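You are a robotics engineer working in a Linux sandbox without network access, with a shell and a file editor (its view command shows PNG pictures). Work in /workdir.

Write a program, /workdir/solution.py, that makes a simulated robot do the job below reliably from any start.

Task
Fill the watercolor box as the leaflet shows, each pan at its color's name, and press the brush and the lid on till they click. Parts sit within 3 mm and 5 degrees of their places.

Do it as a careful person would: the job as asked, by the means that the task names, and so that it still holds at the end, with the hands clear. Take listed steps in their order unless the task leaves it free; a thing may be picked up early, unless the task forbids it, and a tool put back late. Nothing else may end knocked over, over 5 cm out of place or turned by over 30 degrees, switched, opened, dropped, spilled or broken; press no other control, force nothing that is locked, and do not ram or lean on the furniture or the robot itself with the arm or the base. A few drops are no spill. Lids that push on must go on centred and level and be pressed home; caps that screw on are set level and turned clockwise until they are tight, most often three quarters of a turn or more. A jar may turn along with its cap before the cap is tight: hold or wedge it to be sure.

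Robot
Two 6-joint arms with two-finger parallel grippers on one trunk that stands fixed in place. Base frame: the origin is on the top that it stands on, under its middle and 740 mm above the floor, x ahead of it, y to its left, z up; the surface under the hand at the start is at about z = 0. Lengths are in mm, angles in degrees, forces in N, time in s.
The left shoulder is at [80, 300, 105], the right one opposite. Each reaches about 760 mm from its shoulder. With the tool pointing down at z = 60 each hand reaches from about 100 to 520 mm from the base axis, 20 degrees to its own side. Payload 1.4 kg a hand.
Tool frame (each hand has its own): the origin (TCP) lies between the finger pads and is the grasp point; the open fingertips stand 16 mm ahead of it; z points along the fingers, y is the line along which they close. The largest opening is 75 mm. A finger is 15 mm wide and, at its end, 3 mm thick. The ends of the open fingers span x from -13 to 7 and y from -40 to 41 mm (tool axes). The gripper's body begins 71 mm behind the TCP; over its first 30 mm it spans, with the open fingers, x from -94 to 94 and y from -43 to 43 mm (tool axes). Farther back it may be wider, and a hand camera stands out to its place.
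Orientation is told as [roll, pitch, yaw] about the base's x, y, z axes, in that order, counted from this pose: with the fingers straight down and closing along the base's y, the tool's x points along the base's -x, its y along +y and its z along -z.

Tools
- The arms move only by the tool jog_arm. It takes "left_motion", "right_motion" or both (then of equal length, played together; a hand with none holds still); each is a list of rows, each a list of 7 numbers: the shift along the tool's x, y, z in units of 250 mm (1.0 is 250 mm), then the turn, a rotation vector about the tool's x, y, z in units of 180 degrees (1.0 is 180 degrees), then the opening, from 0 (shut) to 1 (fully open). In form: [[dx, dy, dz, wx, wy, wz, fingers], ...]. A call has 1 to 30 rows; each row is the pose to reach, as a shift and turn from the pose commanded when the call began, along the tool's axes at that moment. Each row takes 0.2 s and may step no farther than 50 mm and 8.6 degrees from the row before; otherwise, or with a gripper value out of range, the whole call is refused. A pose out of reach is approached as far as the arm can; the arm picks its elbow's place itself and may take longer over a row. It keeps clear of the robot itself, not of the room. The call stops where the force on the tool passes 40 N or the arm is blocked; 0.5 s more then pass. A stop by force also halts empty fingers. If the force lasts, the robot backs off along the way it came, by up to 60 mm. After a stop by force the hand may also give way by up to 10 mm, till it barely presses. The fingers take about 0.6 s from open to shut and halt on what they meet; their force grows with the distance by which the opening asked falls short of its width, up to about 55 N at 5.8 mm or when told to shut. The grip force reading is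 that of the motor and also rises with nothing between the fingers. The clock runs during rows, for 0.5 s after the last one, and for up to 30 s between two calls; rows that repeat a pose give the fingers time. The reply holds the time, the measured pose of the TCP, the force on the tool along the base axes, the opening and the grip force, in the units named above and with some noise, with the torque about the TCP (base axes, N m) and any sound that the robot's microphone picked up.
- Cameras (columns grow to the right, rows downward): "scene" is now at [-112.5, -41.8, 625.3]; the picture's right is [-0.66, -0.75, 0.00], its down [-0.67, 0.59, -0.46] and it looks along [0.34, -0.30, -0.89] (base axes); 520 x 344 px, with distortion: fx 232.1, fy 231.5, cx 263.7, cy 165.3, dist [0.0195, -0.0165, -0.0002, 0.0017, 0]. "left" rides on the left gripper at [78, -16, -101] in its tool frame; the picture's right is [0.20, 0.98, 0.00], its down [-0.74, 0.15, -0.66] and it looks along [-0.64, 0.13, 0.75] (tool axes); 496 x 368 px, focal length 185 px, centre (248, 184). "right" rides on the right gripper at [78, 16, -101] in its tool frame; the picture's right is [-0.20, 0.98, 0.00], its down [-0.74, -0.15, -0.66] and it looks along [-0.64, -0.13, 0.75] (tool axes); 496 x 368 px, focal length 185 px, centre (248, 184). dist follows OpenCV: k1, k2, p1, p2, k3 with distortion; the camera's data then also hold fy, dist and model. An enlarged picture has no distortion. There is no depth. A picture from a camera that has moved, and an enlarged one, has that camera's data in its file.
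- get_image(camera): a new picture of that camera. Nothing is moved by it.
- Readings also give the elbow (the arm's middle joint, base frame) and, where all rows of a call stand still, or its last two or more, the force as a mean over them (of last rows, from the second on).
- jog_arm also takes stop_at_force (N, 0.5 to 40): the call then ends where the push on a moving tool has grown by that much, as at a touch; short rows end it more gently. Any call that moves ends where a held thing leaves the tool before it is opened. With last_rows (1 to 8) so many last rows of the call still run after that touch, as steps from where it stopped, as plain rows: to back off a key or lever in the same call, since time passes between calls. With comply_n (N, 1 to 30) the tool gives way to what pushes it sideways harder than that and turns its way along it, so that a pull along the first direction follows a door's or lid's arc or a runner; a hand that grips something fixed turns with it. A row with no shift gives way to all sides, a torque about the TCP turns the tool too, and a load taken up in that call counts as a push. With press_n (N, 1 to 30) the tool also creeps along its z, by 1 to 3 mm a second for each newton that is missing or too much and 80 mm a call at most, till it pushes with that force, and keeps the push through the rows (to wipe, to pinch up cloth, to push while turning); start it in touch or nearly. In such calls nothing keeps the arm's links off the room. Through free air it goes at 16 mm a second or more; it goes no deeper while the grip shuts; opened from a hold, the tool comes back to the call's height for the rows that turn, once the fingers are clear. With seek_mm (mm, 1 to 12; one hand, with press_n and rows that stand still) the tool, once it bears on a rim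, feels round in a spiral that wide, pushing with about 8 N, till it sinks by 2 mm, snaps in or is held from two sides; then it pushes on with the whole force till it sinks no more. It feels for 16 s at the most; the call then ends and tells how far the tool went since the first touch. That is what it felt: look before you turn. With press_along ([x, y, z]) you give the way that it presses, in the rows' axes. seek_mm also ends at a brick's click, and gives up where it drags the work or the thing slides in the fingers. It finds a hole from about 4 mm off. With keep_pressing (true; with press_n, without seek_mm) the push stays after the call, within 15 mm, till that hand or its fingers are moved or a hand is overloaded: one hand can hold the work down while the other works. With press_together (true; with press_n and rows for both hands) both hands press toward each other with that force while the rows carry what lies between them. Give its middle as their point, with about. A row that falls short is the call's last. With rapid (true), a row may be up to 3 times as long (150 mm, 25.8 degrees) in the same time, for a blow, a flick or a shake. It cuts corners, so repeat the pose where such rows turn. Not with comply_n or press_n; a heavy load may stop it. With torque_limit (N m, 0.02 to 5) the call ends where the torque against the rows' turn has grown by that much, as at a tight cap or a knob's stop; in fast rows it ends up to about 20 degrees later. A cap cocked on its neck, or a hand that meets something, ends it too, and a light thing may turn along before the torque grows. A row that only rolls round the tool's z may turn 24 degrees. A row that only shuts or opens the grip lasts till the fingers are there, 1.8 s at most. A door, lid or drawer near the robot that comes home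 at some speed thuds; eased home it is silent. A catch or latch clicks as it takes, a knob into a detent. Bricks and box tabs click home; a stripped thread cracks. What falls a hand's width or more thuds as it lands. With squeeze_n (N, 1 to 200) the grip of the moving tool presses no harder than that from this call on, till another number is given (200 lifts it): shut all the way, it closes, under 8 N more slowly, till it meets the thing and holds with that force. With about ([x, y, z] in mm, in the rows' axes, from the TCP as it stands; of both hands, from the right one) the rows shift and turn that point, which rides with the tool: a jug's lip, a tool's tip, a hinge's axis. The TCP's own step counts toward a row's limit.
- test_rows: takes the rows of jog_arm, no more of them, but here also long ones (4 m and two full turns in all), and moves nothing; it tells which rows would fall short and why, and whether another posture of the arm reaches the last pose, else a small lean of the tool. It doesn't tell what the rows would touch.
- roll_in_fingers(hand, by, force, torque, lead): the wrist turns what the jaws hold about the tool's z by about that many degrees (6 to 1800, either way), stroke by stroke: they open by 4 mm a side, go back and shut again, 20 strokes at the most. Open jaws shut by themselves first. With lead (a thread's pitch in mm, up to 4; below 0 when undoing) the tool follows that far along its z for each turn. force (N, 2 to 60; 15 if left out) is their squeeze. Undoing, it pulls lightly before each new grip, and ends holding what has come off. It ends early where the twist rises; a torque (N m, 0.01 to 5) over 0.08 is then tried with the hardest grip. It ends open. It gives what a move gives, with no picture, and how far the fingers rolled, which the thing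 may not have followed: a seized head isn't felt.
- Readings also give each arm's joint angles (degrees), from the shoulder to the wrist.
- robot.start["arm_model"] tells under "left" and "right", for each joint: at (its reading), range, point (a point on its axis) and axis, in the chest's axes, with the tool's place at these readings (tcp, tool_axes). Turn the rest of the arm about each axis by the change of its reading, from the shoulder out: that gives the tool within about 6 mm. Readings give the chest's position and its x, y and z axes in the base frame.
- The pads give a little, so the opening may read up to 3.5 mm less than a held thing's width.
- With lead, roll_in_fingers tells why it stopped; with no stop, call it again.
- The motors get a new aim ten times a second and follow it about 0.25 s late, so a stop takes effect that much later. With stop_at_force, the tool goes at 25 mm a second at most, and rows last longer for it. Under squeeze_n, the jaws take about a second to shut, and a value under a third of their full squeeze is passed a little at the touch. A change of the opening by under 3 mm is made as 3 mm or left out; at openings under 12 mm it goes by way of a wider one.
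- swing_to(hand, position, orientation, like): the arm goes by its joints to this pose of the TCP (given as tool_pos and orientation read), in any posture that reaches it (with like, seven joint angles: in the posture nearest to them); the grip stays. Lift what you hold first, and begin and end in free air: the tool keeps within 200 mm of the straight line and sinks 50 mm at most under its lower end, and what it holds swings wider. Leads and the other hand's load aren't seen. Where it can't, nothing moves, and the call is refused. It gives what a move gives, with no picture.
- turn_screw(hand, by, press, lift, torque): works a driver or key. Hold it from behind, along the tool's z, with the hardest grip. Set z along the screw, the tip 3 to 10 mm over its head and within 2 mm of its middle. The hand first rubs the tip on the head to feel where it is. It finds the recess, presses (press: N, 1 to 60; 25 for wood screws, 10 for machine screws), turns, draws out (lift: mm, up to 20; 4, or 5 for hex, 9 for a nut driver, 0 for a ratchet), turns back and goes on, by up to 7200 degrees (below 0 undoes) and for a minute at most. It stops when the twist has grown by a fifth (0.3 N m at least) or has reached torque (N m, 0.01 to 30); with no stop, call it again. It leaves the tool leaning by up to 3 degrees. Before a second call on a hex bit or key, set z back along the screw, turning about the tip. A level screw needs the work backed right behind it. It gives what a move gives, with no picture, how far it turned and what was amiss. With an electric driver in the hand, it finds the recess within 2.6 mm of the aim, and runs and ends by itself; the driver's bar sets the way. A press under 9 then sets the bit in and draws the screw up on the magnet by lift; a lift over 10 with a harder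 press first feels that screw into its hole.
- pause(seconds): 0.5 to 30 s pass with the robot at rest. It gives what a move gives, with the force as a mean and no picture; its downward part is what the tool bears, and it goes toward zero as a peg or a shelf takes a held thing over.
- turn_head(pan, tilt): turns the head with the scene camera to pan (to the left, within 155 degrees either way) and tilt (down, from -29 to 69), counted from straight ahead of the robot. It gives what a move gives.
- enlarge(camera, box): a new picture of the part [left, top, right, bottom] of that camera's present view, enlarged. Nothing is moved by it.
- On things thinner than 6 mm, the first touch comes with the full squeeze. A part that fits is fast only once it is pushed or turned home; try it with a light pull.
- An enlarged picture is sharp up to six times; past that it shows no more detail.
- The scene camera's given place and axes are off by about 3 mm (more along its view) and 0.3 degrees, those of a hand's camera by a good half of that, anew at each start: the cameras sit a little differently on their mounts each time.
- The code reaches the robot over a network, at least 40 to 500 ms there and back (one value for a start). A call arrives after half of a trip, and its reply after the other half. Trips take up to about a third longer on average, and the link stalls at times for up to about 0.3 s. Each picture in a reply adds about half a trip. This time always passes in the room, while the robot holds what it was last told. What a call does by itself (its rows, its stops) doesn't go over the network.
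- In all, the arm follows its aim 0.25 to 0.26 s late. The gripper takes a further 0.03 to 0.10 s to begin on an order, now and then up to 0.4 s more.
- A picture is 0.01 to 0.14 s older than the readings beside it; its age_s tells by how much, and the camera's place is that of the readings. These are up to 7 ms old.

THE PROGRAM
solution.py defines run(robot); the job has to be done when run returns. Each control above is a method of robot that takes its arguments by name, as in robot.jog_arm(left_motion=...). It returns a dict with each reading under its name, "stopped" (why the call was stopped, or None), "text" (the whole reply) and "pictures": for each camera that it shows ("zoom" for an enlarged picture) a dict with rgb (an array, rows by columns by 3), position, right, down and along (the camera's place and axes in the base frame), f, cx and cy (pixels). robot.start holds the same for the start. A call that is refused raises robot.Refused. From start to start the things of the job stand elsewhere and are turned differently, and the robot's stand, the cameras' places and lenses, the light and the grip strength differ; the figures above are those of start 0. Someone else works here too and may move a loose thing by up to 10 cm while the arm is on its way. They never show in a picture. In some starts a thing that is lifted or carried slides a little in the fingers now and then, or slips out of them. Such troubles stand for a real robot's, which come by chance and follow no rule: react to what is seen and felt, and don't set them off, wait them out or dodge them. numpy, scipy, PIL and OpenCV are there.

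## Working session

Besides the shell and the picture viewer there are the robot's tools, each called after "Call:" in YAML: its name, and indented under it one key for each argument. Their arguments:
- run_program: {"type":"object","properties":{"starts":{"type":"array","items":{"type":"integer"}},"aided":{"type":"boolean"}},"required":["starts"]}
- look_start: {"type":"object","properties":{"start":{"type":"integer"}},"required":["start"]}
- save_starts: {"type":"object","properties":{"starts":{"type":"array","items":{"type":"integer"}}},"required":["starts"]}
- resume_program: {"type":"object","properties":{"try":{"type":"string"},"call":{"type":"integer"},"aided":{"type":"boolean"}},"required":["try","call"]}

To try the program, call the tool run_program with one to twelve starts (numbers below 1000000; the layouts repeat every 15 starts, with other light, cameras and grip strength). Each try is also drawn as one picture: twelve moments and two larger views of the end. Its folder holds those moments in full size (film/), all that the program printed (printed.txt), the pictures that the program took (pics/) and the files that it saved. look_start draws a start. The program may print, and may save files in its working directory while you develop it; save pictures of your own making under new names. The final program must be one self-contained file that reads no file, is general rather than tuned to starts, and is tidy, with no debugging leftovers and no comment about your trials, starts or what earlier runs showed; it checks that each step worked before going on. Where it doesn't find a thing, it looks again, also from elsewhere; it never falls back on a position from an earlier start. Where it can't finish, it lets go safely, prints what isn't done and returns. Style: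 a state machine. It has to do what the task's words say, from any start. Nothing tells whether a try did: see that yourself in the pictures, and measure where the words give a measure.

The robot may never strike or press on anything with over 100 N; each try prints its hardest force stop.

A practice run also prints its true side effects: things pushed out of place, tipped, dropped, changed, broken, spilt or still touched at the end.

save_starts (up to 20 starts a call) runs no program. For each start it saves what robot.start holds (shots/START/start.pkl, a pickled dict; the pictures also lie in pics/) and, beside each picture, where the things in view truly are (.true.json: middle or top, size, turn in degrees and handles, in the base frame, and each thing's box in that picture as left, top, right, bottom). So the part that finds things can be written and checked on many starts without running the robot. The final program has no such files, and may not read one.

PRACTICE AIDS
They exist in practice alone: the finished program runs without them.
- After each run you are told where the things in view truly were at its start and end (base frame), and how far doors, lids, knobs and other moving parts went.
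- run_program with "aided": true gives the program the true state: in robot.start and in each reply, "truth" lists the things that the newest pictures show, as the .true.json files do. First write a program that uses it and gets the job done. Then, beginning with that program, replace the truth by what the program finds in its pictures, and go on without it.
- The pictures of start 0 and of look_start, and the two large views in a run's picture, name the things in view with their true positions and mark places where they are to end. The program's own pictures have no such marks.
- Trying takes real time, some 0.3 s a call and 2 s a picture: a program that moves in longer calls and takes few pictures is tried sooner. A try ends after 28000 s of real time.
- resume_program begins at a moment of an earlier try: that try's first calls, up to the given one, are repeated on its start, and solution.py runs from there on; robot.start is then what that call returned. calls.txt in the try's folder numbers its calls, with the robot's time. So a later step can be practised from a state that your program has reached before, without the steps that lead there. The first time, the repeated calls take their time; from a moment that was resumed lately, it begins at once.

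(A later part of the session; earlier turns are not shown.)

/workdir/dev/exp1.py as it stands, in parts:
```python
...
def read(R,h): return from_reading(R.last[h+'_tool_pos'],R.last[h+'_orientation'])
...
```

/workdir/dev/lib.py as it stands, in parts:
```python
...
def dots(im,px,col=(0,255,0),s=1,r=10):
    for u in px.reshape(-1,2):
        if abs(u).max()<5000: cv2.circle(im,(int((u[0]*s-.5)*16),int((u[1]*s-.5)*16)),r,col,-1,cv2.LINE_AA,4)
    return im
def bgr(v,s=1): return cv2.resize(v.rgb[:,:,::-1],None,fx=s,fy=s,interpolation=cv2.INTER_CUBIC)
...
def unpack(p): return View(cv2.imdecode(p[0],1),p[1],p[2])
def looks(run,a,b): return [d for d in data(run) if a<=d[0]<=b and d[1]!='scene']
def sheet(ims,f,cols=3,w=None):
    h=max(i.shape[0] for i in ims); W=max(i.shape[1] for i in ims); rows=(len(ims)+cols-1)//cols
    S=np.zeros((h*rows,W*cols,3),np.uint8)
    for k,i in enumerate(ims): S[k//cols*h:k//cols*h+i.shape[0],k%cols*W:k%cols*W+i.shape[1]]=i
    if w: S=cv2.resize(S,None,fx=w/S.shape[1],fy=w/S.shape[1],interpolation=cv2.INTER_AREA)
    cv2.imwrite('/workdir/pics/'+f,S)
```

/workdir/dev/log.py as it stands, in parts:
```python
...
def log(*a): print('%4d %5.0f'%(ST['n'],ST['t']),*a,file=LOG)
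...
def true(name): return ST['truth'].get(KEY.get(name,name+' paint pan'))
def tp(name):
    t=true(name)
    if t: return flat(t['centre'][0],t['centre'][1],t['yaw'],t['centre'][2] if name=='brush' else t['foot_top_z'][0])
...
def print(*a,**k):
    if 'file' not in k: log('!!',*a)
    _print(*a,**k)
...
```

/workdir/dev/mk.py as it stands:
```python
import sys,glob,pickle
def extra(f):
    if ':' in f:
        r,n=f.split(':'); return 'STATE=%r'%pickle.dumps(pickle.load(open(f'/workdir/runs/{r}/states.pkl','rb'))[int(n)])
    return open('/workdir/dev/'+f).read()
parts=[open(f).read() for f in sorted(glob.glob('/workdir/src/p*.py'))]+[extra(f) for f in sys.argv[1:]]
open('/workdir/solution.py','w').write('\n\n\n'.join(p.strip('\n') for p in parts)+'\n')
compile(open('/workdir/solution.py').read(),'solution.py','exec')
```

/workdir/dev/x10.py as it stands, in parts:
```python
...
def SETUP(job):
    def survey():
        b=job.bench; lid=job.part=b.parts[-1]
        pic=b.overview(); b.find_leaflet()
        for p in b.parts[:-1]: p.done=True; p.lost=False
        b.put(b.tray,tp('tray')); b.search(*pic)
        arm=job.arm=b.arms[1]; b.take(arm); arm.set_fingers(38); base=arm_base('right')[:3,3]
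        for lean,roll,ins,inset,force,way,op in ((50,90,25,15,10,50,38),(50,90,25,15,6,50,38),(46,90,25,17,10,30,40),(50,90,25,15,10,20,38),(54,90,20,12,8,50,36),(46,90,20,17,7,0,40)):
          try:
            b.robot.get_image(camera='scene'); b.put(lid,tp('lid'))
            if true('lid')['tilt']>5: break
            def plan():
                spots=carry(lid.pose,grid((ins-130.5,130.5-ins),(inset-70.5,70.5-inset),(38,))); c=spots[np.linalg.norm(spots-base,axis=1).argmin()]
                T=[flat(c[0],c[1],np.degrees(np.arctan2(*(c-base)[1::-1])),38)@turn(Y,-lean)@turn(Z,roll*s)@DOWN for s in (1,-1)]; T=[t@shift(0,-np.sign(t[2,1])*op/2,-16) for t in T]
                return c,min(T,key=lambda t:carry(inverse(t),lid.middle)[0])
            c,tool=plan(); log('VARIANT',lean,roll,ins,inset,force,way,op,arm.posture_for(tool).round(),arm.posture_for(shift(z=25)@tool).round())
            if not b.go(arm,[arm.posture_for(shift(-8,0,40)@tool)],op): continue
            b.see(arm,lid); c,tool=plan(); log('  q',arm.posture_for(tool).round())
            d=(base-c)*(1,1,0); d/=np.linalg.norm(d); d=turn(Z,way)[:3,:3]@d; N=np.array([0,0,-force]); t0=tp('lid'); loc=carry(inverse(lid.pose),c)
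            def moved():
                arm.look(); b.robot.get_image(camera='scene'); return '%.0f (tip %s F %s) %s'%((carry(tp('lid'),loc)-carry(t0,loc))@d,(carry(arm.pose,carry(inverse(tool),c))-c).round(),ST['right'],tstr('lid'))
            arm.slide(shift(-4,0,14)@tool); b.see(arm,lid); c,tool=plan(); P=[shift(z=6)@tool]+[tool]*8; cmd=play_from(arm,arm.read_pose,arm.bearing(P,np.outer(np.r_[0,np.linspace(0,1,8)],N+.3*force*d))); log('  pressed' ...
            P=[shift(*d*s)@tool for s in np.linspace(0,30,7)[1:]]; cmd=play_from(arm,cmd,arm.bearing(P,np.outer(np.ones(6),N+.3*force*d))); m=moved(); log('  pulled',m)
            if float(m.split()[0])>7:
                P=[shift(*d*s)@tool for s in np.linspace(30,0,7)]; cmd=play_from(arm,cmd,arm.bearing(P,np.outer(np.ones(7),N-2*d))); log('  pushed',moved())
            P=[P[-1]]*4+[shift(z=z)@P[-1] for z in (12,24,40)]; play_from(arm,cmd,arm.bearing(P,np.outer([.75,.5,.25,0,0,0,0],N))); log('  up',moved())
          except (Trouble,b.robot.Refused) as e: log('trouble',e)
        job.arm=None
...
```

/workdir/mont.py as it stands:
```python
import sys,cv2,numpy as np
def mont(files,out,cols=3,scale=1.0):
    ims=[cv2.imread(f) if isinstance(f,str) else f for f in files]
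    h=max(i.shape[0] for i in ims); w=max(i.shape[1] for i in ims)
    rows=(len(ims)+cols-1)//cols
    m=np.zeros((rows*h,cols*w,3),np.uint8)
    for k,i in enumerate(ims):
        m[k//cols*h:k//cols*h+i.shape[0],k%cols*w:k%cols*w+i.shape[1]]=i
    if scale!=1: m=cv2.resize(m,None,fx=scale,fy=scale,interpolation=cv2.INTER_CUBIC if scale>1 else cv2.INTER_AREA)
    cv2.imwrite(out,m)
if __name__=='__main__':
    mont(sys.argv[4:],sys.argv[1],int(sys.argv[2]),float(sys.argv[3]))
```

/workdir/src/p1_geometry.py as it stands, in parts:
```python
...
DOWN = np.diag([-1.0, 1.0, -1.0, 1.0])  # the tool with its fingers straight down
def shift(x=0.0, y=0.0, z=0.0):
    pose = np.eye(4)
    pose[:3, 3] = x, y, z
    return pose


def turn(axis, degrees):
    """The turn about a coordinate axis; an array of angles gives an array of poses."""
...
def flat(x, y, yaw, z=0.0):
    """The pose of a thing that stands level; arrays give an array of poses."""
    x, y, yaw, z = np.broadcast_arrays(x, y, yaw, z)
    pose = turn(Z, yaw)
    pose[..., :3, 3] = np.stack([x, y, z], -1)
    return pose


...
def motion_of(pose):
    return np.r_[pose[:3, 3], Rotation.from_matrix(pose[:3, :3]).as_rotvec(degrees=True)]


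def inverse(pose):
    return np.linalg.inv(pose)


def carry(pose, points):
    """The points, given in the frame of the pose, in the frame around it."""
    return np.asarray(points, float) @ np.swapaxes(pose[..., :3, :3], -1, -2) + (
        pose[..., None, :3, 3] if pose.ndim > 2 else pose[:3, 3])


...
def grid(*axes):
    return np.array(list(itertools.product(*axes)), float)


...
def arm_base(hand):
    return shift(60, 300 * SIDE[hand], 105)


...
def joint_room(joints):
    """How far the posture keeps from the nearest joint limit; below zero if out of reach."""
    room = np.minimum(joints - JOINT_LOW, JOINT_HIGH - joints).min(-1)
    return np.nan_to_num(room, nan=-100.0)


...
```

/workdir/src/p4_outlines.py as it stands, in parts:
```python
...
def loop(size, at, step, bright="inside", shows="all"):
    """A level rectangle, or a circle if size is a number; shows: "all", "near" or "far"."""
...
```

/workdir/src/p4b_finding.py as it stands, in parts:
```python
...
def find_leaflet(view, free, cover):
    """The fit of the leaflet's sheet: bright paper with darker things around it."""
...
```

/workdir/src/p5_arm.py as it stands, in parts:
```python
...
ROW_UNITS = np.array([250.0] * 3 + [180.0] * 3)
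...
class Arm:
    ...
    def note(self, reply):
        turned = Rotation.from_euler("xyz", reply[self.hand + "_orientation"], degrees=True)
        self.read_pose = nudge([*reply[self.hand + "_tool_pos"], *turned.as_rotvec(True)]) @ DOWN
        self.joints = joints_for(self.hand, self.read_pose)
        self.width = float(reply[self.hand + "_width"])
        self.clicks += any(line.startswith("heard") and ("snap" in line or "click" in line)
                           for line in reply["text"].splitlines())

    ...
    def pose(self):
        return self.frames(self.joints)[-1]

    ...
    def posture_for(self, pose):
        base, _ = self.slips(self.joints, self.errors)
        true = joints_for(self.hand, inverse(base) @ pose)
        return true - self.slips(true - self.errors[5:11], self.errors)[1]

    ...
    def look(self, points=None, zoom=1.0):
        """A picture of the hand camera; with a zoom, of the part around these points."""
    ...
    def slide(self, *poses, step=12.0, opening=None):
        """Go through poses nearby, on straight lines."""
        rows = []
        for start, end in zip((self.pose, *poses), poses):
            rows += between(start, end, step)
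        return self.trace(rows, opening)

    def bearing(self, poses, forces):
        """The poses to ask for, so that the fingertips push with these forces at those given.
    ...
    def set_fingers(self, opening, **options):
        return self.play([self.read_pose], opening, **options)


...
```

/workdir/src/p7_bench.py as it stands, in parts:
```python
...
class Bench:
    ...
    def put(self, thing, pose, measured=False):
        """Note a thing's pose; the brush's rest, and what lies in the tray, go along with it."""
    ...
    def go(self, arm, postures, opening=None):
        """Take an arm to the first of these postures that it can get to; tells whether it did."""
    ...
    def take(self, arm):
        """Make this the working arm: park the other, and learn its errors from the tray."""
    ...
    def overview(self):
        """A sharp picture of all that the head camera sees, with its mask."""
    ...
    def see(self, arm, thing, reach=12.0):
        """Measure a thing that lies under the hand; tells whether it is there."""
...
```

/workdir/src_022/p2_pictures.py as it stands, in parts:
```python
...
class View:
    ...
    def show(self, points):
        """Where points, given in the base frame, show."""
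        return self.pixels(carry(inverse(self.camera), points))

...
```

```bash
cd /workdir; cut -c1-130 runs/034_start7/log.txt | grep -v " go right True\|  up " | tail -n +8
```

```text
  22   616 VARIANT 50 90 25 15 10 50 38 [ 22.  58.  59.  15.   4. -86.] [ 22.  56.  56.  20.   4. -86.]
  24   621   see True 0.97/0.66/2 (776,21,0.0|86) (771,22,0.0|84) true [776.0, 21.0, 30.0] yaw 86.0 tilt 0 z [0.0, 60.0]
  24   621   q [ 23.  56.  63.  14.   4. -86.]
  26   623   see True 0.96/0.47/2 (771,22,0.0|84) (766,22,0.1|87) true [776.0, 21.0, 30.0] yaw 86.0 tilt 0 z [0.0, 60.0]
  29   627   pressed 0 (tip [ -3. -11. -13.] F [-0.3, -0.5, 9.6]) true [776.0, 21.0, 30.0] yaw 86.0 tilt 0 z [0.0, 60.0]
  32   630   pulled 0 (tip [-14. -28. -16.] F [6.3, 5.1, 7.0]) true [776.0, 21.0, 30.0] yaw 86.0 tilt 0 z [0.0, 60.0]
  36   634 VARIANT 50 90 25 15 6 50 38 [ 22.  57.  60.  16.   4. -86.] [ 22.  56.  57.  20.   4. -86.]
  38   637   see True 0.97/0.67/2 (776,21,0.0|86) (773,24,-0.2|85) true [776.0, 21.0, 30.0] yaw 86.0 tilt 0 z [0.0, 60.0]
  38   637   q [ 23.  56.  62.  15.   4. -86.]
  40   639   see True 0.90/0.55/2 (773,24,-0.2|85) (770,21,-0.3|83) true [776.0, 21.0, 30.0] yaw 86.0 tilt 0 z [0.0, 60.0]
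  43   643   pressed 0 (tip [-2. -7. -9.] F [-4.1, -1.6, 5.4]) true [776.0, 21.0, 30.0] yaw 86.0 tilt 0 z [0.0, 60.0]
  46   646   pulled 0 (tip [-15. -26. -13.] F [4.7, 4.9, 3.2]) true [776.0, 21.0, 30.0] yaw 86.0 tilt 0 z [0.0, 60.0]
  50   650 VARIANT 46 90 25 17 10 30 40 [ 22.  61.  50.  26.   4. -86.] [ 22.  60.  46.  31.   4. -86.]
  52   653   see True 0.93/0.58/2 (776,21,0.0|86) (773,25,-0.1|86) true [776.0, 21.0, 30.0] yaw 86.0 tilt 0 z [0.0, 60.0]
  52   653   q [ 23.  60.  52.  25.   4. -86.]
  54   655   see True 0.96/0.54/2 (773,25,-0.1|86) (771,23,-0.2|84) true [776.0, 21.0, 30.0] yaw 86.0 tilt 0 z [0.0, 60.0]
  57   659   pressed 0 (tip [ -3.  -4. -14.] F [0.8, 0.7, 12.5]) true [776.0, 21.0, 30.0] yaw 86.0 tilt 0 z [0.0, 60.0]
  60   662   pulled 0 (tip [-21. -22. -16.] F [8.0, 4.9, 7.8]) true [776.0, 21.0, 30.0] yaw 86.0 tilt 0 z [0.0, 60.0]
  64   666 VARIANT 50 90 25 15 10 20 38 [ 22.  57.  60.  16.   4. -86.] [ 22.  56.  56.  20.   4. -86.]
  66   669   see True 0.96/0.66/2 (776,21,0.0|86) (773,24,-0.1|84) true [776.0, 21.0, 30.0] yaw 86.0 tilt 0 z [0.0, 60.0]
  66   669   q [ 23.  56.  62.  15.   4. -86.]
  68   671   see True 0.95/0.57/2 (773,24,-0.1|84) (771,23,-0.2|84) true [776.0, 21.0, 30.0] yaw 86.0 tilt 0 z [0.0, 60.0]
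  71   675   pressed 0 (tip [ -3.  -6. -13.] F [3.4, 1.8, 9.9]) true [776.0, 21.0, 30.0] yaw 86.0 tilt 0 z [0.0, 60.0]
  74   678   pulled 0 (tip [-27. -19. -16.] F [7.6, 4.4, 7.2]) true [776.0, 21.0, 30.0] yaw 86.0 tilt 0 z [0.0, 60.0]
  78   682 VARIANT 54 90 20 12 8 50 36 [ 22.  55.  68.   6.   4. -86.] [ 22.  53.  66.  10.   4. -86.]
  80   685   see True 0.97/0.64/2 (776,21,0.0|86) (774,24,-0.1|84) true [776.0, 21.0, 30.0] yaw 86.0 tilt 0 z [0.0, 60.0]
  80   685   q [ 23.  54.  70.   6.   4. -86.]
  82   687   see True 0.73/0.45/2 (774,24,-0.1|84) (766,19,0.2|88) true [776.0, 21.0, 30.0] yaw 86.0 tilt 0 z [0.0, 60.0]
  85   690   pressed 0 (tip [ -2.  -9. -11.] F [-2.3, -1.1, 8.9]) true [776.0, 21.0, 30.0] yaw 86.0 tilt 0 z [0.0, 60.0]
  88   694   pulled 0 (tip [-15. -24. -14.] F [2.5, 3.1, 5.0]) true [776.0, 21.0, 30.0] yaw 86.0 tilt 0 z [0.0, 60.0]
  92   698 VARIANT 46 90 20 17 7 0 40 [ 22.  60.  52.  25.   4. -86.] [ 22.  59.  47.  30.   4. -86.]
  94   701   see True 0.95/0.38/2 (776,21,0.0|86) (774,23,0.1|84) true [776.0, 21.0, 30.0] yaw 86.0 tilt 0 z [0.0, 60.0]
  94   701   q [ 22.  59.  54.  24.   4. -86.]
  96   704   see True 0.93/0.54/2 (774,23,0.1|84) (772,22,-0.2|83) true [776.0, 21.0, 30.0] yaw 86.0 tilt 0 z [0.0, 60.0]
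  99   707   pressed 0 (tip [ -4.  -2. -11.] F [2.7, 0.1, 8.2]) true [776.0, 21.0, 30.0] yaw 86.0 tilt 0 z [0.0, 60.0]
 102   710   pulled 0 (tip [-32. -10. -14.] F [7.7, 3.1, 4.0]) true [776.0, 21.0, 30.0] yaw 86.0 tilt 0 z [0.0, 60.0]
 105   714 FINISH lid 
 106   720 !! Not done: lid
```

```bash
cd /workdir/dev; cat > v.py <<'E'
from lib import *
L=looks('034_start7',23,62); print([d[0] for d in L])
ims=[]
for d in L:
    if d[0] in (26,28,31,54,56,59):
        v=unpack(d[2]); im=bgr(v,1.3); 
        if d[6]['lid'] is not None: dots(im,v.show(carry(d[6]['lid'],loop((261,141),(0,0,38),8)[:,:3])),s=1.3,r=14)
        ims.append(im)
sheet(ims,'a.png',3,1700)
E
python3 v.py
```

```text
[24, 26, 28, 31, 34, 38, 40, 42, 45, 48, 52, 54, 56, 59, 62]
```

View /workdir/pics/a.png

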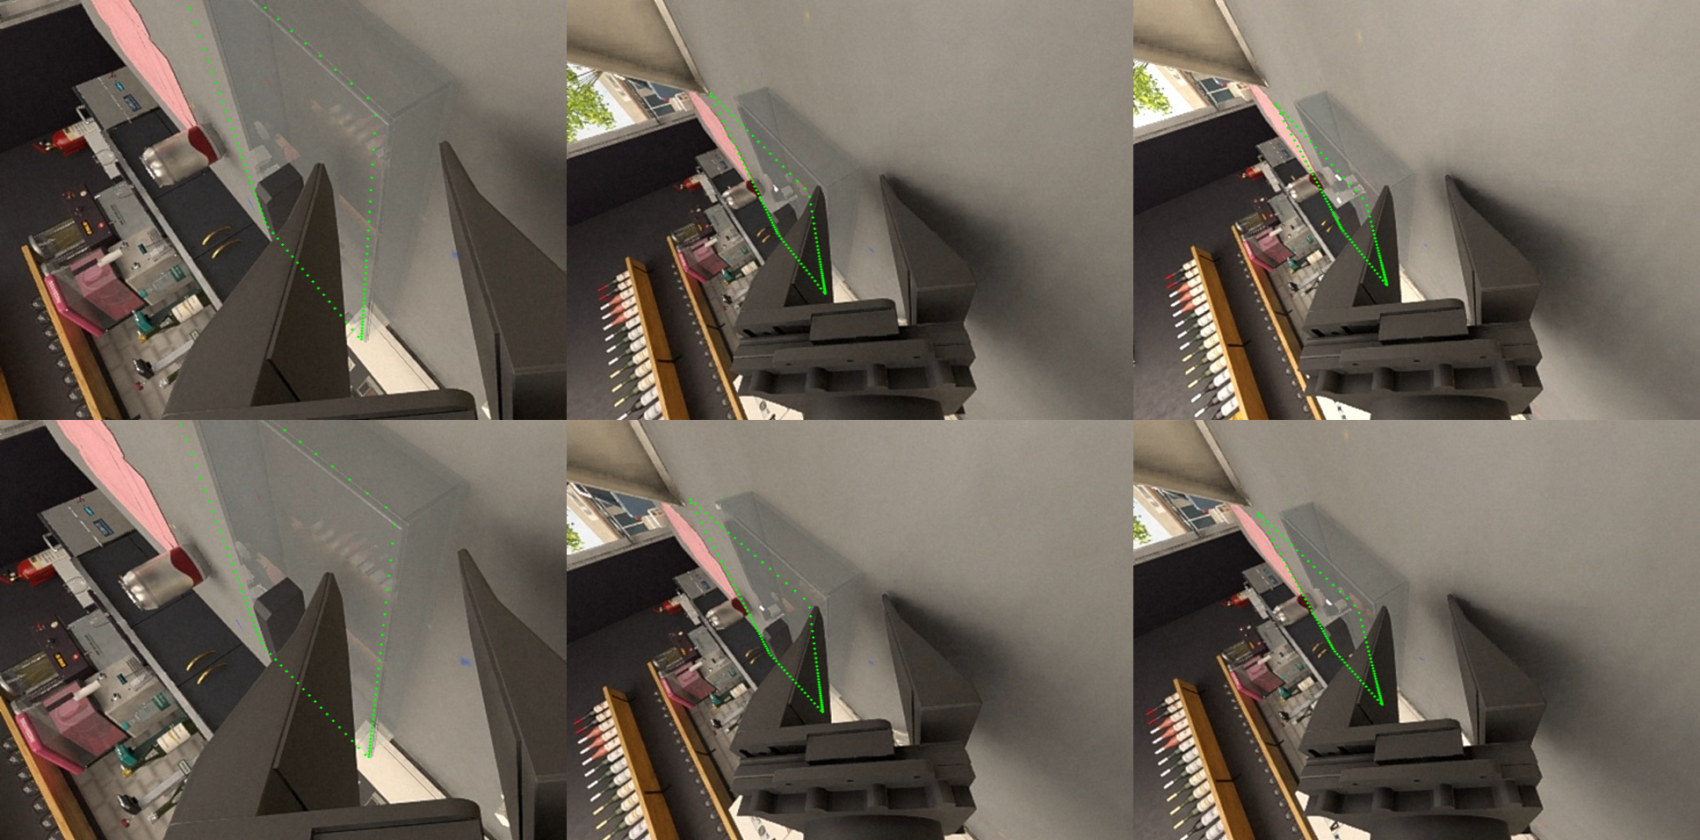

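```bash
cd /workdir; python3 - <<'E'
s=open('dev/x10.py').read()
import re
s=re.sub(r"for lean,roll,ins,inset,force,way,op in \(.*\):","for lean,roll,ins,inset,force,way,op in ((47,90,25,16,8,40,36),(47,90,25,20,8,40,36),(47,90,25,24,8,20,36),(50,70,16,24,8,20,36),(50,70,20,20,12,40,36),(52,55,24,24,8,20,40)):",s)
s=s.replace("            b.see(arm,lid); c,tool=plan();","            c,tool=plan();").replace("arm.slide(shift(-4,0,14)@tool); b.see(arm,lid); c,tool=plan(); P=[shift(z=6)@tool]+[tool]*8;","arm.slide(shift(-4,0,14)@tool); arm.slide(shift(z=1)@tool); arm.look(); P=[shift(z=-2)@tool]*9;")
s=s.replace("np.outer(np.r_[0,np.linspace(0,1,8)],N+.3*force*d)","np.outer(np.r_[0,np.linspace(0,1,8)],N)")
s=s.replace("T=[t@shift(0,-np.sign(t[2,1])*op/2,-16) for t in T]","T=[t@shift(-5*(roll<85),-np.sign(t[2,1])*op/2,-15.5) for t in T]").replace("min(T,key=lambda t:carry(inverse(t),lid.middle)[0])","min(T,key=lambda t:carry(inverse(t),lid.middle)[0]*(1 if roll>85 else -1))")
open('dev/x10.py','w').write(s)
E
cd dev; python3 mk.py log.py x10.py
```

```text
(no output)
```

Call:
resume_program:
  try: "025_start7"
  call: 411
  aided: true

```text
start 7: the program ran to its end; ended at 729 s after 107 calls; force stops 0; side effects: none; picture: runs/035_start7/film.png
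truly, at the start (base frame, mm): watercolor tray middle [523.0, -121.0, 14.0], turned 143.0 degrees; yellow paint pan middle [376.0, 64.0, 7.0], turned 63.0 degrees; orange paint pan middle [234.0, -151.0, 7.0], turned -157.0 degrees; red paint pan middle [167.0, 48.0, 7.0], turned -19.0 degrees; pink paint pan middle [103.0, -20.0, 7.0], turned -11.0 degrees; purple paint pan middle [179.0, -262.0, 7.0], turned -75.0 degrees; blue paint pan middle [347.0, 121.0, 7.0], turned 167.0 degrees; teal paint pan middle [219.0, 57.0, 7.0], turned -28.0 degrees; green paint pan middle [313.0, 46.0, 7.0], turned -6.0 degrees; brown paint pan middle [341.0, -29.0, 7.0], turned 95.0 degrees; black paint pan middle [208.0, -20.0, 7.0], turned -34.0 degrees; amber vial middle [273.0, -14.0, 15.0], turned -178.0 degrees; steel water cup middle [464.0, 87.0, 14.0], turned 91.0 degrees; square mixing dish middle [267.0, 239.0, 9.0], turned -10.0 degrees; travel brush middle [576.0, 102.0, 17.0], turned -30.0 degrees; clear lid middle [776.0, 21.0, 30.0], turned 86.0 degrees
truly, at the end (base frame, mm): watercolor tray middle [237.0, -22.0, 14.0], turned 143.0 degrees; yellow paint pan middle [299.0, -109.0, 15.0], turned -37.0 degrees; orange paint pan middle [276.0, -91.0, 15.0], turned 143.0 degrees; red paint pan middle [253.0, -73.0, 15.0], turned -38.0 degrees; pink paint pan middle [230.0, -56.0, 15.0], turned -37.0 degrees; purple paint pan middle [207.0, -38.0, 15.0], turned 143.0 degrees; blue paint pan middle [337.0, -60.0, 15.0], turned 143.0 degrees; teal paint pan middle [314.0, -42.0, 15.0], turned -37.0 degrees; green paint pan middle [291.0, -24.0, 15.0], turned -37.0 degrees; brown paint pan middle [268.0, -7.0, 15.0], turned 143.0 degrees; black paint pan middle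 [245.0, 11.0, 15.0], turned 143.0 degrees; amber vial middle [174.0, -18.0, 23.0], turned 145.0 degrees; steel water cup middle [139.0, 13.0, 22.0], turned 68.0 degrees; square mixing dish middle [179.0, 61.0, 17.0], turned -37.0 degrees; travel brush middle [266.0, -44.0, 23.0], turned 142.0 degrees; clear lid middle [776.0, 20.0, 30.0], turned 86.0 degrees
Not done: lid
real 216 sim 728
```

```bash
cd /workdir; cut -c1-130 runs/035_start7/log.txt | grep -v " go right True\|  up " | tail -n +8
```

```text
  22   616 VARIANT 47 90 25 16 8 40 36 [ 22.  60.  51.  24.   4. -86.] [ 22.  60.  47.  28.   4. -86.]
  23   622   q [ 22.  60.  51.  24.   4. -86.]
  29   628   pressed 0 (tip [ -1.  -2. -11.] F [1.6, 1.9, 8.3]) true [776.0, 21.0, 30.0] yaw 86.0 tilt 0 z [0.0, 60.0]
  32   631   pulled 1 (tip [-21. -30. -18.] F [5.2, 3.0, 5.6]) true [775.0, 20.0, 30.0] yaw 86.0 tilt 0 z [0.0, 60.0]
  36   635 VARIANT 47 90 25 20 8 40 36 [ 22.  61.  50.  24.   4. -86.] [ 22.  61.  45.  29.   4. -86.]
  37   638   q [ 22.  61.  50.  24.   4. -86.]
  43   645   pressed 0 (tip [ -1.  -1. -12.] F [2.2, 1.5, 8.4]) true [775.0, 20.0, 30.0] yaw 86.0 tilt 0 z [0.0, 60.0]
  46   648   pulled 0 (tip [-21. -29. -19.] F [7.8, 3.7, 4.5]) true [775.0, 20.0, 30.0] yaw 86.0 tilt 0 z [0.0, 60.0]
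  50   652 VARIANT 47 90 25 24 8 20 36 [ 22.  63.  47.  26.   4. -86.] [ 22.  62.  42.  31.   4. -86.]
  51   655   q [ 22.  63.  47.  26.   4. -86.]
  57   661   pressed -2 (tip [ -1.  -1. -12.] F [-2.1, 0.6, 8.6]) true [777.0, 20.0, 30.0] yaw 86.0 tilt 0 z [0.0, 60.0]
  60   664   pulled -2 (tip [-28. -22. -19.] F [6.6, 2.8, 6.0]) true [777.0, 20.0, 30.0] yaw 86.0 tilt 0 z [0.0, 60.0]
  64   668 VARIANT 50 70 16 24 8 20 36 [11. 64. 44. 25. -3. 67.] [11. 64. 39. 30. -3. 67.]
  66   676   q [11. 64. 44. 25. -3. 67.]
  72   682   pressed 0 (tip [ -4.   1. -12.] F [3.4, 0.6, 9.3]) true [777.0, 20.0, 30.0] yaw 86.0 tilt 0 z [0.0, 60.0]
  75   686   pulled 0 (tip [-30. -21. -18.] F [11.2, 2.6, 3.5]) true [777.0, 20.0, 30.0] yaw 86.0 tilt 0 z [0.0, 60.0]
  79   689 VARIANT 50 70 20 20 12 40 36 [12. 63. 46. 24. -3. 67.] [12. 63. 41. 29. -3. 67.]
  80   692   q [12. 63. 46. 24. -3. 67.]
  86   698   pressed 0 (tip [ -5.   0. -14.] F [-3.7, -1.8, 14.5]) true [777.0, 20.0, 30.0] yaw 86.0 tilt 0 z [0.0, 60.0]
  89   702   pulled 0 (tip [-22. -27. -20.] F [2.4, 4.2, 7.6]) true [777.0, 20.0, 30.0] yaw 86.0 tilt 0 z [0.0, 60.0]
  93   706 VARIANT 52 55 24 24 8 20 40 [12. 66. 39. 25. -3. 52.] [12. 66. 33. 31. -3. 52.]
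  94   709   q [12. 66. 39. 25. -3. 52.]
 100   716   pressed 0 (tip [ -2.   1. -10.] F [-7.1, -2.2, 8.2]) true [777.0, 20.0, 30.0] yaw 86.0 tilt 0 z [0.0, 60.0]
 103   719   pulled 1 (tip [-28. -22. -18.] F [0.9, 1.6, 5.3]) true [776.0, 20.0, 30.0] yaw 86.0 tilt 0 z [0.0, 60.0]
 106   722 FINISH lid 
 107   728 !! Not done: lid
```

```bash
cd /workdir; cat > dev/x11.py <<'E'
def play_from(arm,start,poses):
    rows=[[*(motion_of(inverse(start)@p)/ROW_UNITS).tolist(),arm.opening/75] for p in poses]
    r=arm.robot.jog_arm(**{arm.hand+'_motion':rows}); arm.note(r); return poses[-1]
def SETUP(job):
    def survey():
        b=job.bench; lid=job.part=b.parts[-1]
        pic=b.overview(); b.find_leaflet()
        for p in (b.tray,*b.parts):
            if true(p.name): b.put(p,tp(p.name))
        arm=job.arm=b.arms[1]; b.take(arm); arm.set_fingers(0); base=arm_base('right')[:3,3]
        for lean,roll,op,force in ((30,90,0,10),(40,90,0,10),(44,90,0,10),(48,90,0,10),(52,90,0,10),(44,90,0,5),(48,90,0,5),(52,90,0,5),(48,90,0,15),(44,90,12,10),(44,110,0,10),(44,70,0,10),(50,45,0,10),(45,0,0,10),(55,0,0,10)):
          try:
            b.robot.get_image(camera='scene'); b.put(lid,tp('lid'))
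            if true('lid')['tilt']>5: break
            spots=carry(lid.pose,grid(np.linspace(-90,90,19),np.linspace(-30,30,7),(38,))); spots=spots[np.linalg.norm(spots-lid.pose[:3,3],axis=1)>75]
            c=spots[np.linalg.norm(spots-base,axis=1).argmin()]
            T=[flat(c[0],c[1],np.degrees(np.arctan2(*(c-base)[1::-1])),38)@turn(Y,-lean)@turn(Z,roll*s)@DOWN for s in (1,-1)]; T=[t@shift(-4*(roll<85),np.sign(t[2,1])*op/2,-16) for t in T]
            tool=max(T,key=lambda t:joint_room(arm.posture_for(t)))
            if not b.go(arm,[arm.posture_for(shift(z=25)@tool)],op): continue
            d=(base-c)*(1,1,0); d/=np.linalg.norm(d); N=np.array([0,0,-force]); t0=tp('lid'); loc=carry(inverse(lid.pose),c)
            def moved():
                b.robot.get_image(camera='scene'); tip=carry(arm.pose,carry(inverse(tool),c))-c
                return 'lid %3.0f tip %3.0f z %3.0f F %3.0f/%3.0f |'%((carry(tp('lid'),loc)-carry(t0,loc))@d,tip@d,tip[2],-np.array(ST['right'])@d,ST['right'][2])
            arm.slide(shift(z=8)@tool)
            P=[shift(z=-1)@tool]*8; cmd=play_from(arm,arm.read_pose,arm.bearing(P,np.outer(np.linspace(0,1,8),N))); out=[moved()]
            P=[shift(*d*s)@tool for s in np.linspace(0,26,6)[1:]]; cmd=play_from(arm,cmd,arm.bearing(P,np.outer(np.ones(5),N+.2*force*d))); out.append(moved())
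            P=[shift(*d*s)@tool for s in np.linspace(26,0,6)]; cmd=play_from(arm,cmd,arm.bearing(P,np.outer(np.ones(6),N-.2*force*d))); out.append(moved())
            P=[P[-1]]*4+[shift(z=z)@P[-1] for z in (12,24)]; play_from(arm,cmd,arm.bearing(P,np.outer([.75,.5,.25,0,0,0],N))); log('VARIANT',lean,roll,op,force,*out)
          except (Trouble,b.robot.Refused) as e: log('trouble',e)
        job.arm=None
    job.survey=survey
E
cd dev; python3 mk.py log.py x11.py
```

```text
(no output)
```

Call:
run_program:
  starts: [0]
  aided: true

```text
start 0: the program ran to its end; ended at 273 s after 172 calls; force stops 0; side effects: none; picture: runs/036_start0/film.png
truly, at the start (base frame, mm): watercolor tray middle [293.0, -309.0, 14.0], turned -90.0 degrees; yellow paint pan middle [185.0, 10.0, 7.0], turned -116.0 degrees; orange paint pan middle [109.0, -27.0, 7.0], turned -58.0 degrees; red paint pan middle [260.0, -6.0, 7.0], turned 47.0 degrees; pink paint pan middle [267.0, 71.0, 7.0], turned 133.0 degrees; purple paint pan middle [109.0, 43.0, 7.0], turned 160.0 degrees; blue paint pan middle [439.0, -116.0, 7.0], turned -81.0 degrees; teal paint pan middle [318.0, -84.0, 7.0], turned -160.0 degrees; green paint pan middle [189.0, -204.0, 7.0], turned 171.0 degrees; brown paint pan middle [224.0, -95.0, 7.0], turned 74.0 degrees; black paint pan middle [372.0, -134.0, 7.0], turned -128.0 degrees; amber vial middle [147.0, -271.0, 15.0], turned 74.0 degrees; steel water cup middle [432.0, -270.0, 14.0], turned -76.0 degrees; square mixing dish middle [419.0, 50.0, 9.0], turned -57.0 degrees; travel brush middle [430.0, -419.0, 17.0], turned -75.0 degrees; clear lid middle [208.0, -689.0, 30.0], turned 37.0 degrees
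truly, at the end (base frame, mm): watercolor tray middle [293.0, -309.0, 14.0], turned -90.0 degrees; yellow paint pan middle [185.0, 10.0, 7.0], turned -116.0 degrees; orange paint pan middle [109.0, -27.0, 7.0], turned -58.0 degrees; red paint pan middle [260.0, -6.0, 7.0], turned 47.0 degrees; pink paint pan middle [267.0, 71.0, 7.0], turned 133.0 degrees; purple paint pan middle [109.0, 43.0, 7.0], turned 160.0 degrees; blue paint pan middle [439.0, -116.0, 7.0], turned -81.0 degrees; teal paint pan middle [318.0, -84.0, 7.0], turned -160.0 degrees; green paint pan middle [189.0, -204.0, 7.0], turned 171.0 degrees; brown paint pan middle [224.0, -95.0, 7.0], turned 74.0 degrees; black paint pan middle [372.0, -134.0, 7.0], turned -128.0 degrees; amber vial middle [147.0, -271.0, 15.0], turned 74.0 degrees; steel water cup middle [432.0, -270.0, 14.0], turned -76.0 degrees; square mixing dish middle [419.0, 50.0, 9.0], turned -57.0 degrees; travel brush middle [430.0, -419.0, 17.0], turned -75.0 degrees; clear lid middle [235.0, -691.0, 30.0], turned 38.0 degrees
Not done: orange, pink, yellow, red, purple, teal, brown, blue, green, black, vial, dish, cup, brush, lid
real 339 sim 272
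```

```bash
cd /workdir; cut -c1-160 runs/036_start0/log.txt | grep -v " go right True" | tail -n +6
```

```text
  17    24   tray 0.77/0.66/4 [ 0.9  0.2 -0.1 -0.1 -0.  -0.1]
  17    24   taught right 3 2.1 [ 6.8 -1.6 -0.6 -0.5 -0.9 -0.4  0.3  0.6  0.9 -2.5 -3.   0.   0.1  0.1 -0.2]
  28    44 VARIANT 30 90 0 10 lid   0 tip   3 z  -4 F  -4/ 19 | lid  16 tip  21 z  -3 F   6/  9 | lid   1 tip   4 z  -4 F -10/ 18 |
  38    59 VARIANT 40 90 0 10 lid  -1 tip   2 z  -3 F  -4/ 17 | lid  20 tip  25 z  -3 F   5/  9 | lid  -2 tip   2 z  -2 F  -8/ 16 |
  49    79 VARIANT 44 90 0 10 lid  -1 tip   1 z  -2 F  -1/ 13 | lid  22 tip  25 z  -2 F   6/  7 | lid  -0 tip   2 z  -1 F  -8/ 14 |
  59    94 VARIANT 48 90 0 10 lid  -1 tip   0 z  -2 F  -1/ 13 | lid   1 tip  26 z  -2 F   3/ 11 | lid  -1 tip   1 z  -1 F  -2/ 10 |
  69   108 VARIANT 52 90 0 10 lid  -1 tip   0 z  -2 F  -2/ 12 | lid  18 tip  26 z  -2 F   6/  9 | lid  10 tip   3 z  -1 F  -8/ 13 |
  79   123 VARIANT 44 90 0 5 lid  -2 tip  -2 z   0 F  -4/ 10 | lid  17 tip  23 z   0 F   5/  4 | lid  -6 tip  -0 z   0 F  -6/  8 |
  89   138 VARIANT 48 90 0 5 lid  -1 tip  -2 z   1 F   1/  6 | lid   3 tip  25 z   0 F   3/  6 | lid  -1 tip  -1 z   1 F  -4/  7 |
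  99   152 VARIANT 52 90 0 5 lid   0 tip  -3 z   1 F  -2/  8 | lid   2 tip  24 z   1 F   3/  5 | lid   0 tip  -2 z   1 F  -3/  6 |
 109   166 VARIANT 48 90 0 15 lid  -1 tip   2 z  -6 F   2/ 13 | lid   0 tip  32 z  -9 F   4/ 14 | lid  -1 tip   4 z  -6 F  -4/ 14 |
 119   181 VARIANT 44 90 12 10 lid  -2 tip   1 z  -3 F  -3/ 16 | lid  19 tip  24 z  -2 F   5/  9 | lid  -3 tip   1 z  -2 F  -8/ 15 |
 130   203 VARIANT 44 110 0 10 lid  -2 tip  -0 z  -2 F  -4/ 15 | lid  21 tip  25 z  -1 F   5/  9 | lid  -2 tip   1 z  -2 F  -8/ 14 |
 141   223 VARIANT 44 70 0 10 lid  -4 tip   1 z  -4 F  -6/ 16 | lid  17 tip  23 z  -2 F   6/  9 | lid  -2 tip   1 z  -1 F  -8/ 15 |
 151   238 VARIANT 50 45 0 10 lid   0 tip  -2 z  -2 F   0/ 13 | lid   0 tip  24 z  -2 F   4/ 12 | lid   0 tip  -1 z  -0 F  -3/ 11 |
 161   254 VARIANT 45 0 0 10 lid  -1 tip   2 z  -5 F  -6/ 18 | lid  -1 tip  24 z  -2 F  -1/ 15 | lid  -1 tip  -4 z  -1 F  -2/  9 |
 171   269 VARIANT 55 0 0 10 lid   0 tip  -1 z  -1 F   0/ 13 | lid   0 tip  26 z  -2 F   0/ 13 | lid   0 tip  -1 z  -1 F  -1/ 11 |
 171   269 FINISH lid 
 172   272 !! Not done: orange, pink, yellow, red, purple, teal, brown, blue, green, black, vial, dish, cup, brush, lid
```

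```bash
cd /workdir; grep -n "plan \|!!" runs/025_start2/log.txt | cut -c1-120 | head -40; sed -n 420,432p runs/025_start2/log.txt | cut -c1-170; cat sub.py
```

```text
12:  22    31   plan right cost 9.0 w 24 lean 25 tip [0.  0.  9.6] spot None
13:  22    31   plan right cost 34.6 w 4 lean 10 tip [42.5  0.  18. ] spot (380,-240,0.0|-109)
23:  28    64   plan right cost 6.4 w 24 lean 25 tip [0.  0.  9.6] spot None
24:  28    64   plan right cost 33.6 w 4 lean 10 tip [42.5  0.  18. ] spot (380,-240,0.0|-109)
35:  36    78   plan right cost 1.5 w 24 lean 0 tip [0.  0.  7.3] spot None
63:  61   104   plan right cost 1.6 w 24 lean 0 tip [0.  0.  7.3] spot None
93:  88   130   plan right cost 2.3 w 36 lean 10 tip [0.  0.  8.3] spot None
123: 115   156   plan right cost 1.3 w 36 lean 0 tip [0.  0.  7.3] spot None
153: 141   183   plan right cost 2.7 w 36 lean 10 tip [0.  0.  8.3] spot None
183: 167   209   plan right cost 3.6 w 24 lean 20 tip [0.  0.  9.2] spot None
209: 190   235   plan right cost 1.3 w 24 lean 0 tip [0.  0.  7.3] spot None
239: 217   262   plan right cost 7.3 w 36 lean 30 tip [ 0.  0. 10.] spot None
263: 238   285   plan right cost 2.1 w 36 lean 10 tip [0.  0.  8.3] spot None
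293: 265   311   plan right cost 2.0 w 36 lean 0 tip [0.  0.  7.3] spot None
323: 291   339   plan right cost 3.0 w 20 lean 20 tip [0.  0.  9.9] spot None
351: 316   367   plan right cost 11.4 w 44 lean 35 tip [-8.   0.  11.2] spot None
381: 345   401   plan right cost 4.5 w 38 lean 30 tip [ 0.   0.  14.8] spot None
411: 372   432   plan left cost 12.3 w 10 lean 35 tip [ 0.   0.  -1.8] spot None
422: 380   451   plan left cost 7.7 w 10 lean 30 tip [ 0.   0.  -2.2] spot None
448: 410   490 !! brush: the tray does not show
463: 463   545 !! Not done: brush, lid
 380   451 CHOOSE brush left
 380   451 PREPARE brush left
 380   451   plan left cost 7.7 w 10 lean 30 tip [ 0.   0.  -2.2] spot None
 380   451 REACH brush left
 381   458   go left True [-23.  30.  83.  30. -12. -47.]
 382   458   see True 0.81/1.00/8 (565,109,17.0|23) (569,111,17.1|23) true [566.0, 114.0, 17.0] yaw 23.0 tilt 0 z [12.0, 22.0]
 382   458 GRASP brush left
 386   463   load True 0.98/0.50/1 [-0.6  0.2  1.5 -0.   0.7  0. ] w 8.5
 387   464 CARRY brush left
 388   469   go left True [-55.  53.  43.  49.  16.  52.]
 389   469   tray 0.71/0.71/1 [ 0.5 -0.  -0.1 -0.1  0.   0.2]
 390   469   load True 0.89/0.48/1 [-0.3  0.5  2.   0.   0.1  0.2] w 8.5
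 390   469   offset [-11.3  -1.4  37.1   0.1  -0.8   0.4] F [4.0, -4.5, 2.3] [-11.1  -2.2  38. ]
import glob
def sub(a,b,n=1):
    fs=[f for f in glob.glob('/workdir/src/p*.py') if a in open(f).read()]
    assert len(fs)==1 or (fs and n==0),(fs,a)
    for f in fs:
        s=open(f).read(); assert n==0 or s.count(a)==n,(s.count(a),a); open(f,'w').write(s.replace(a,b))
```

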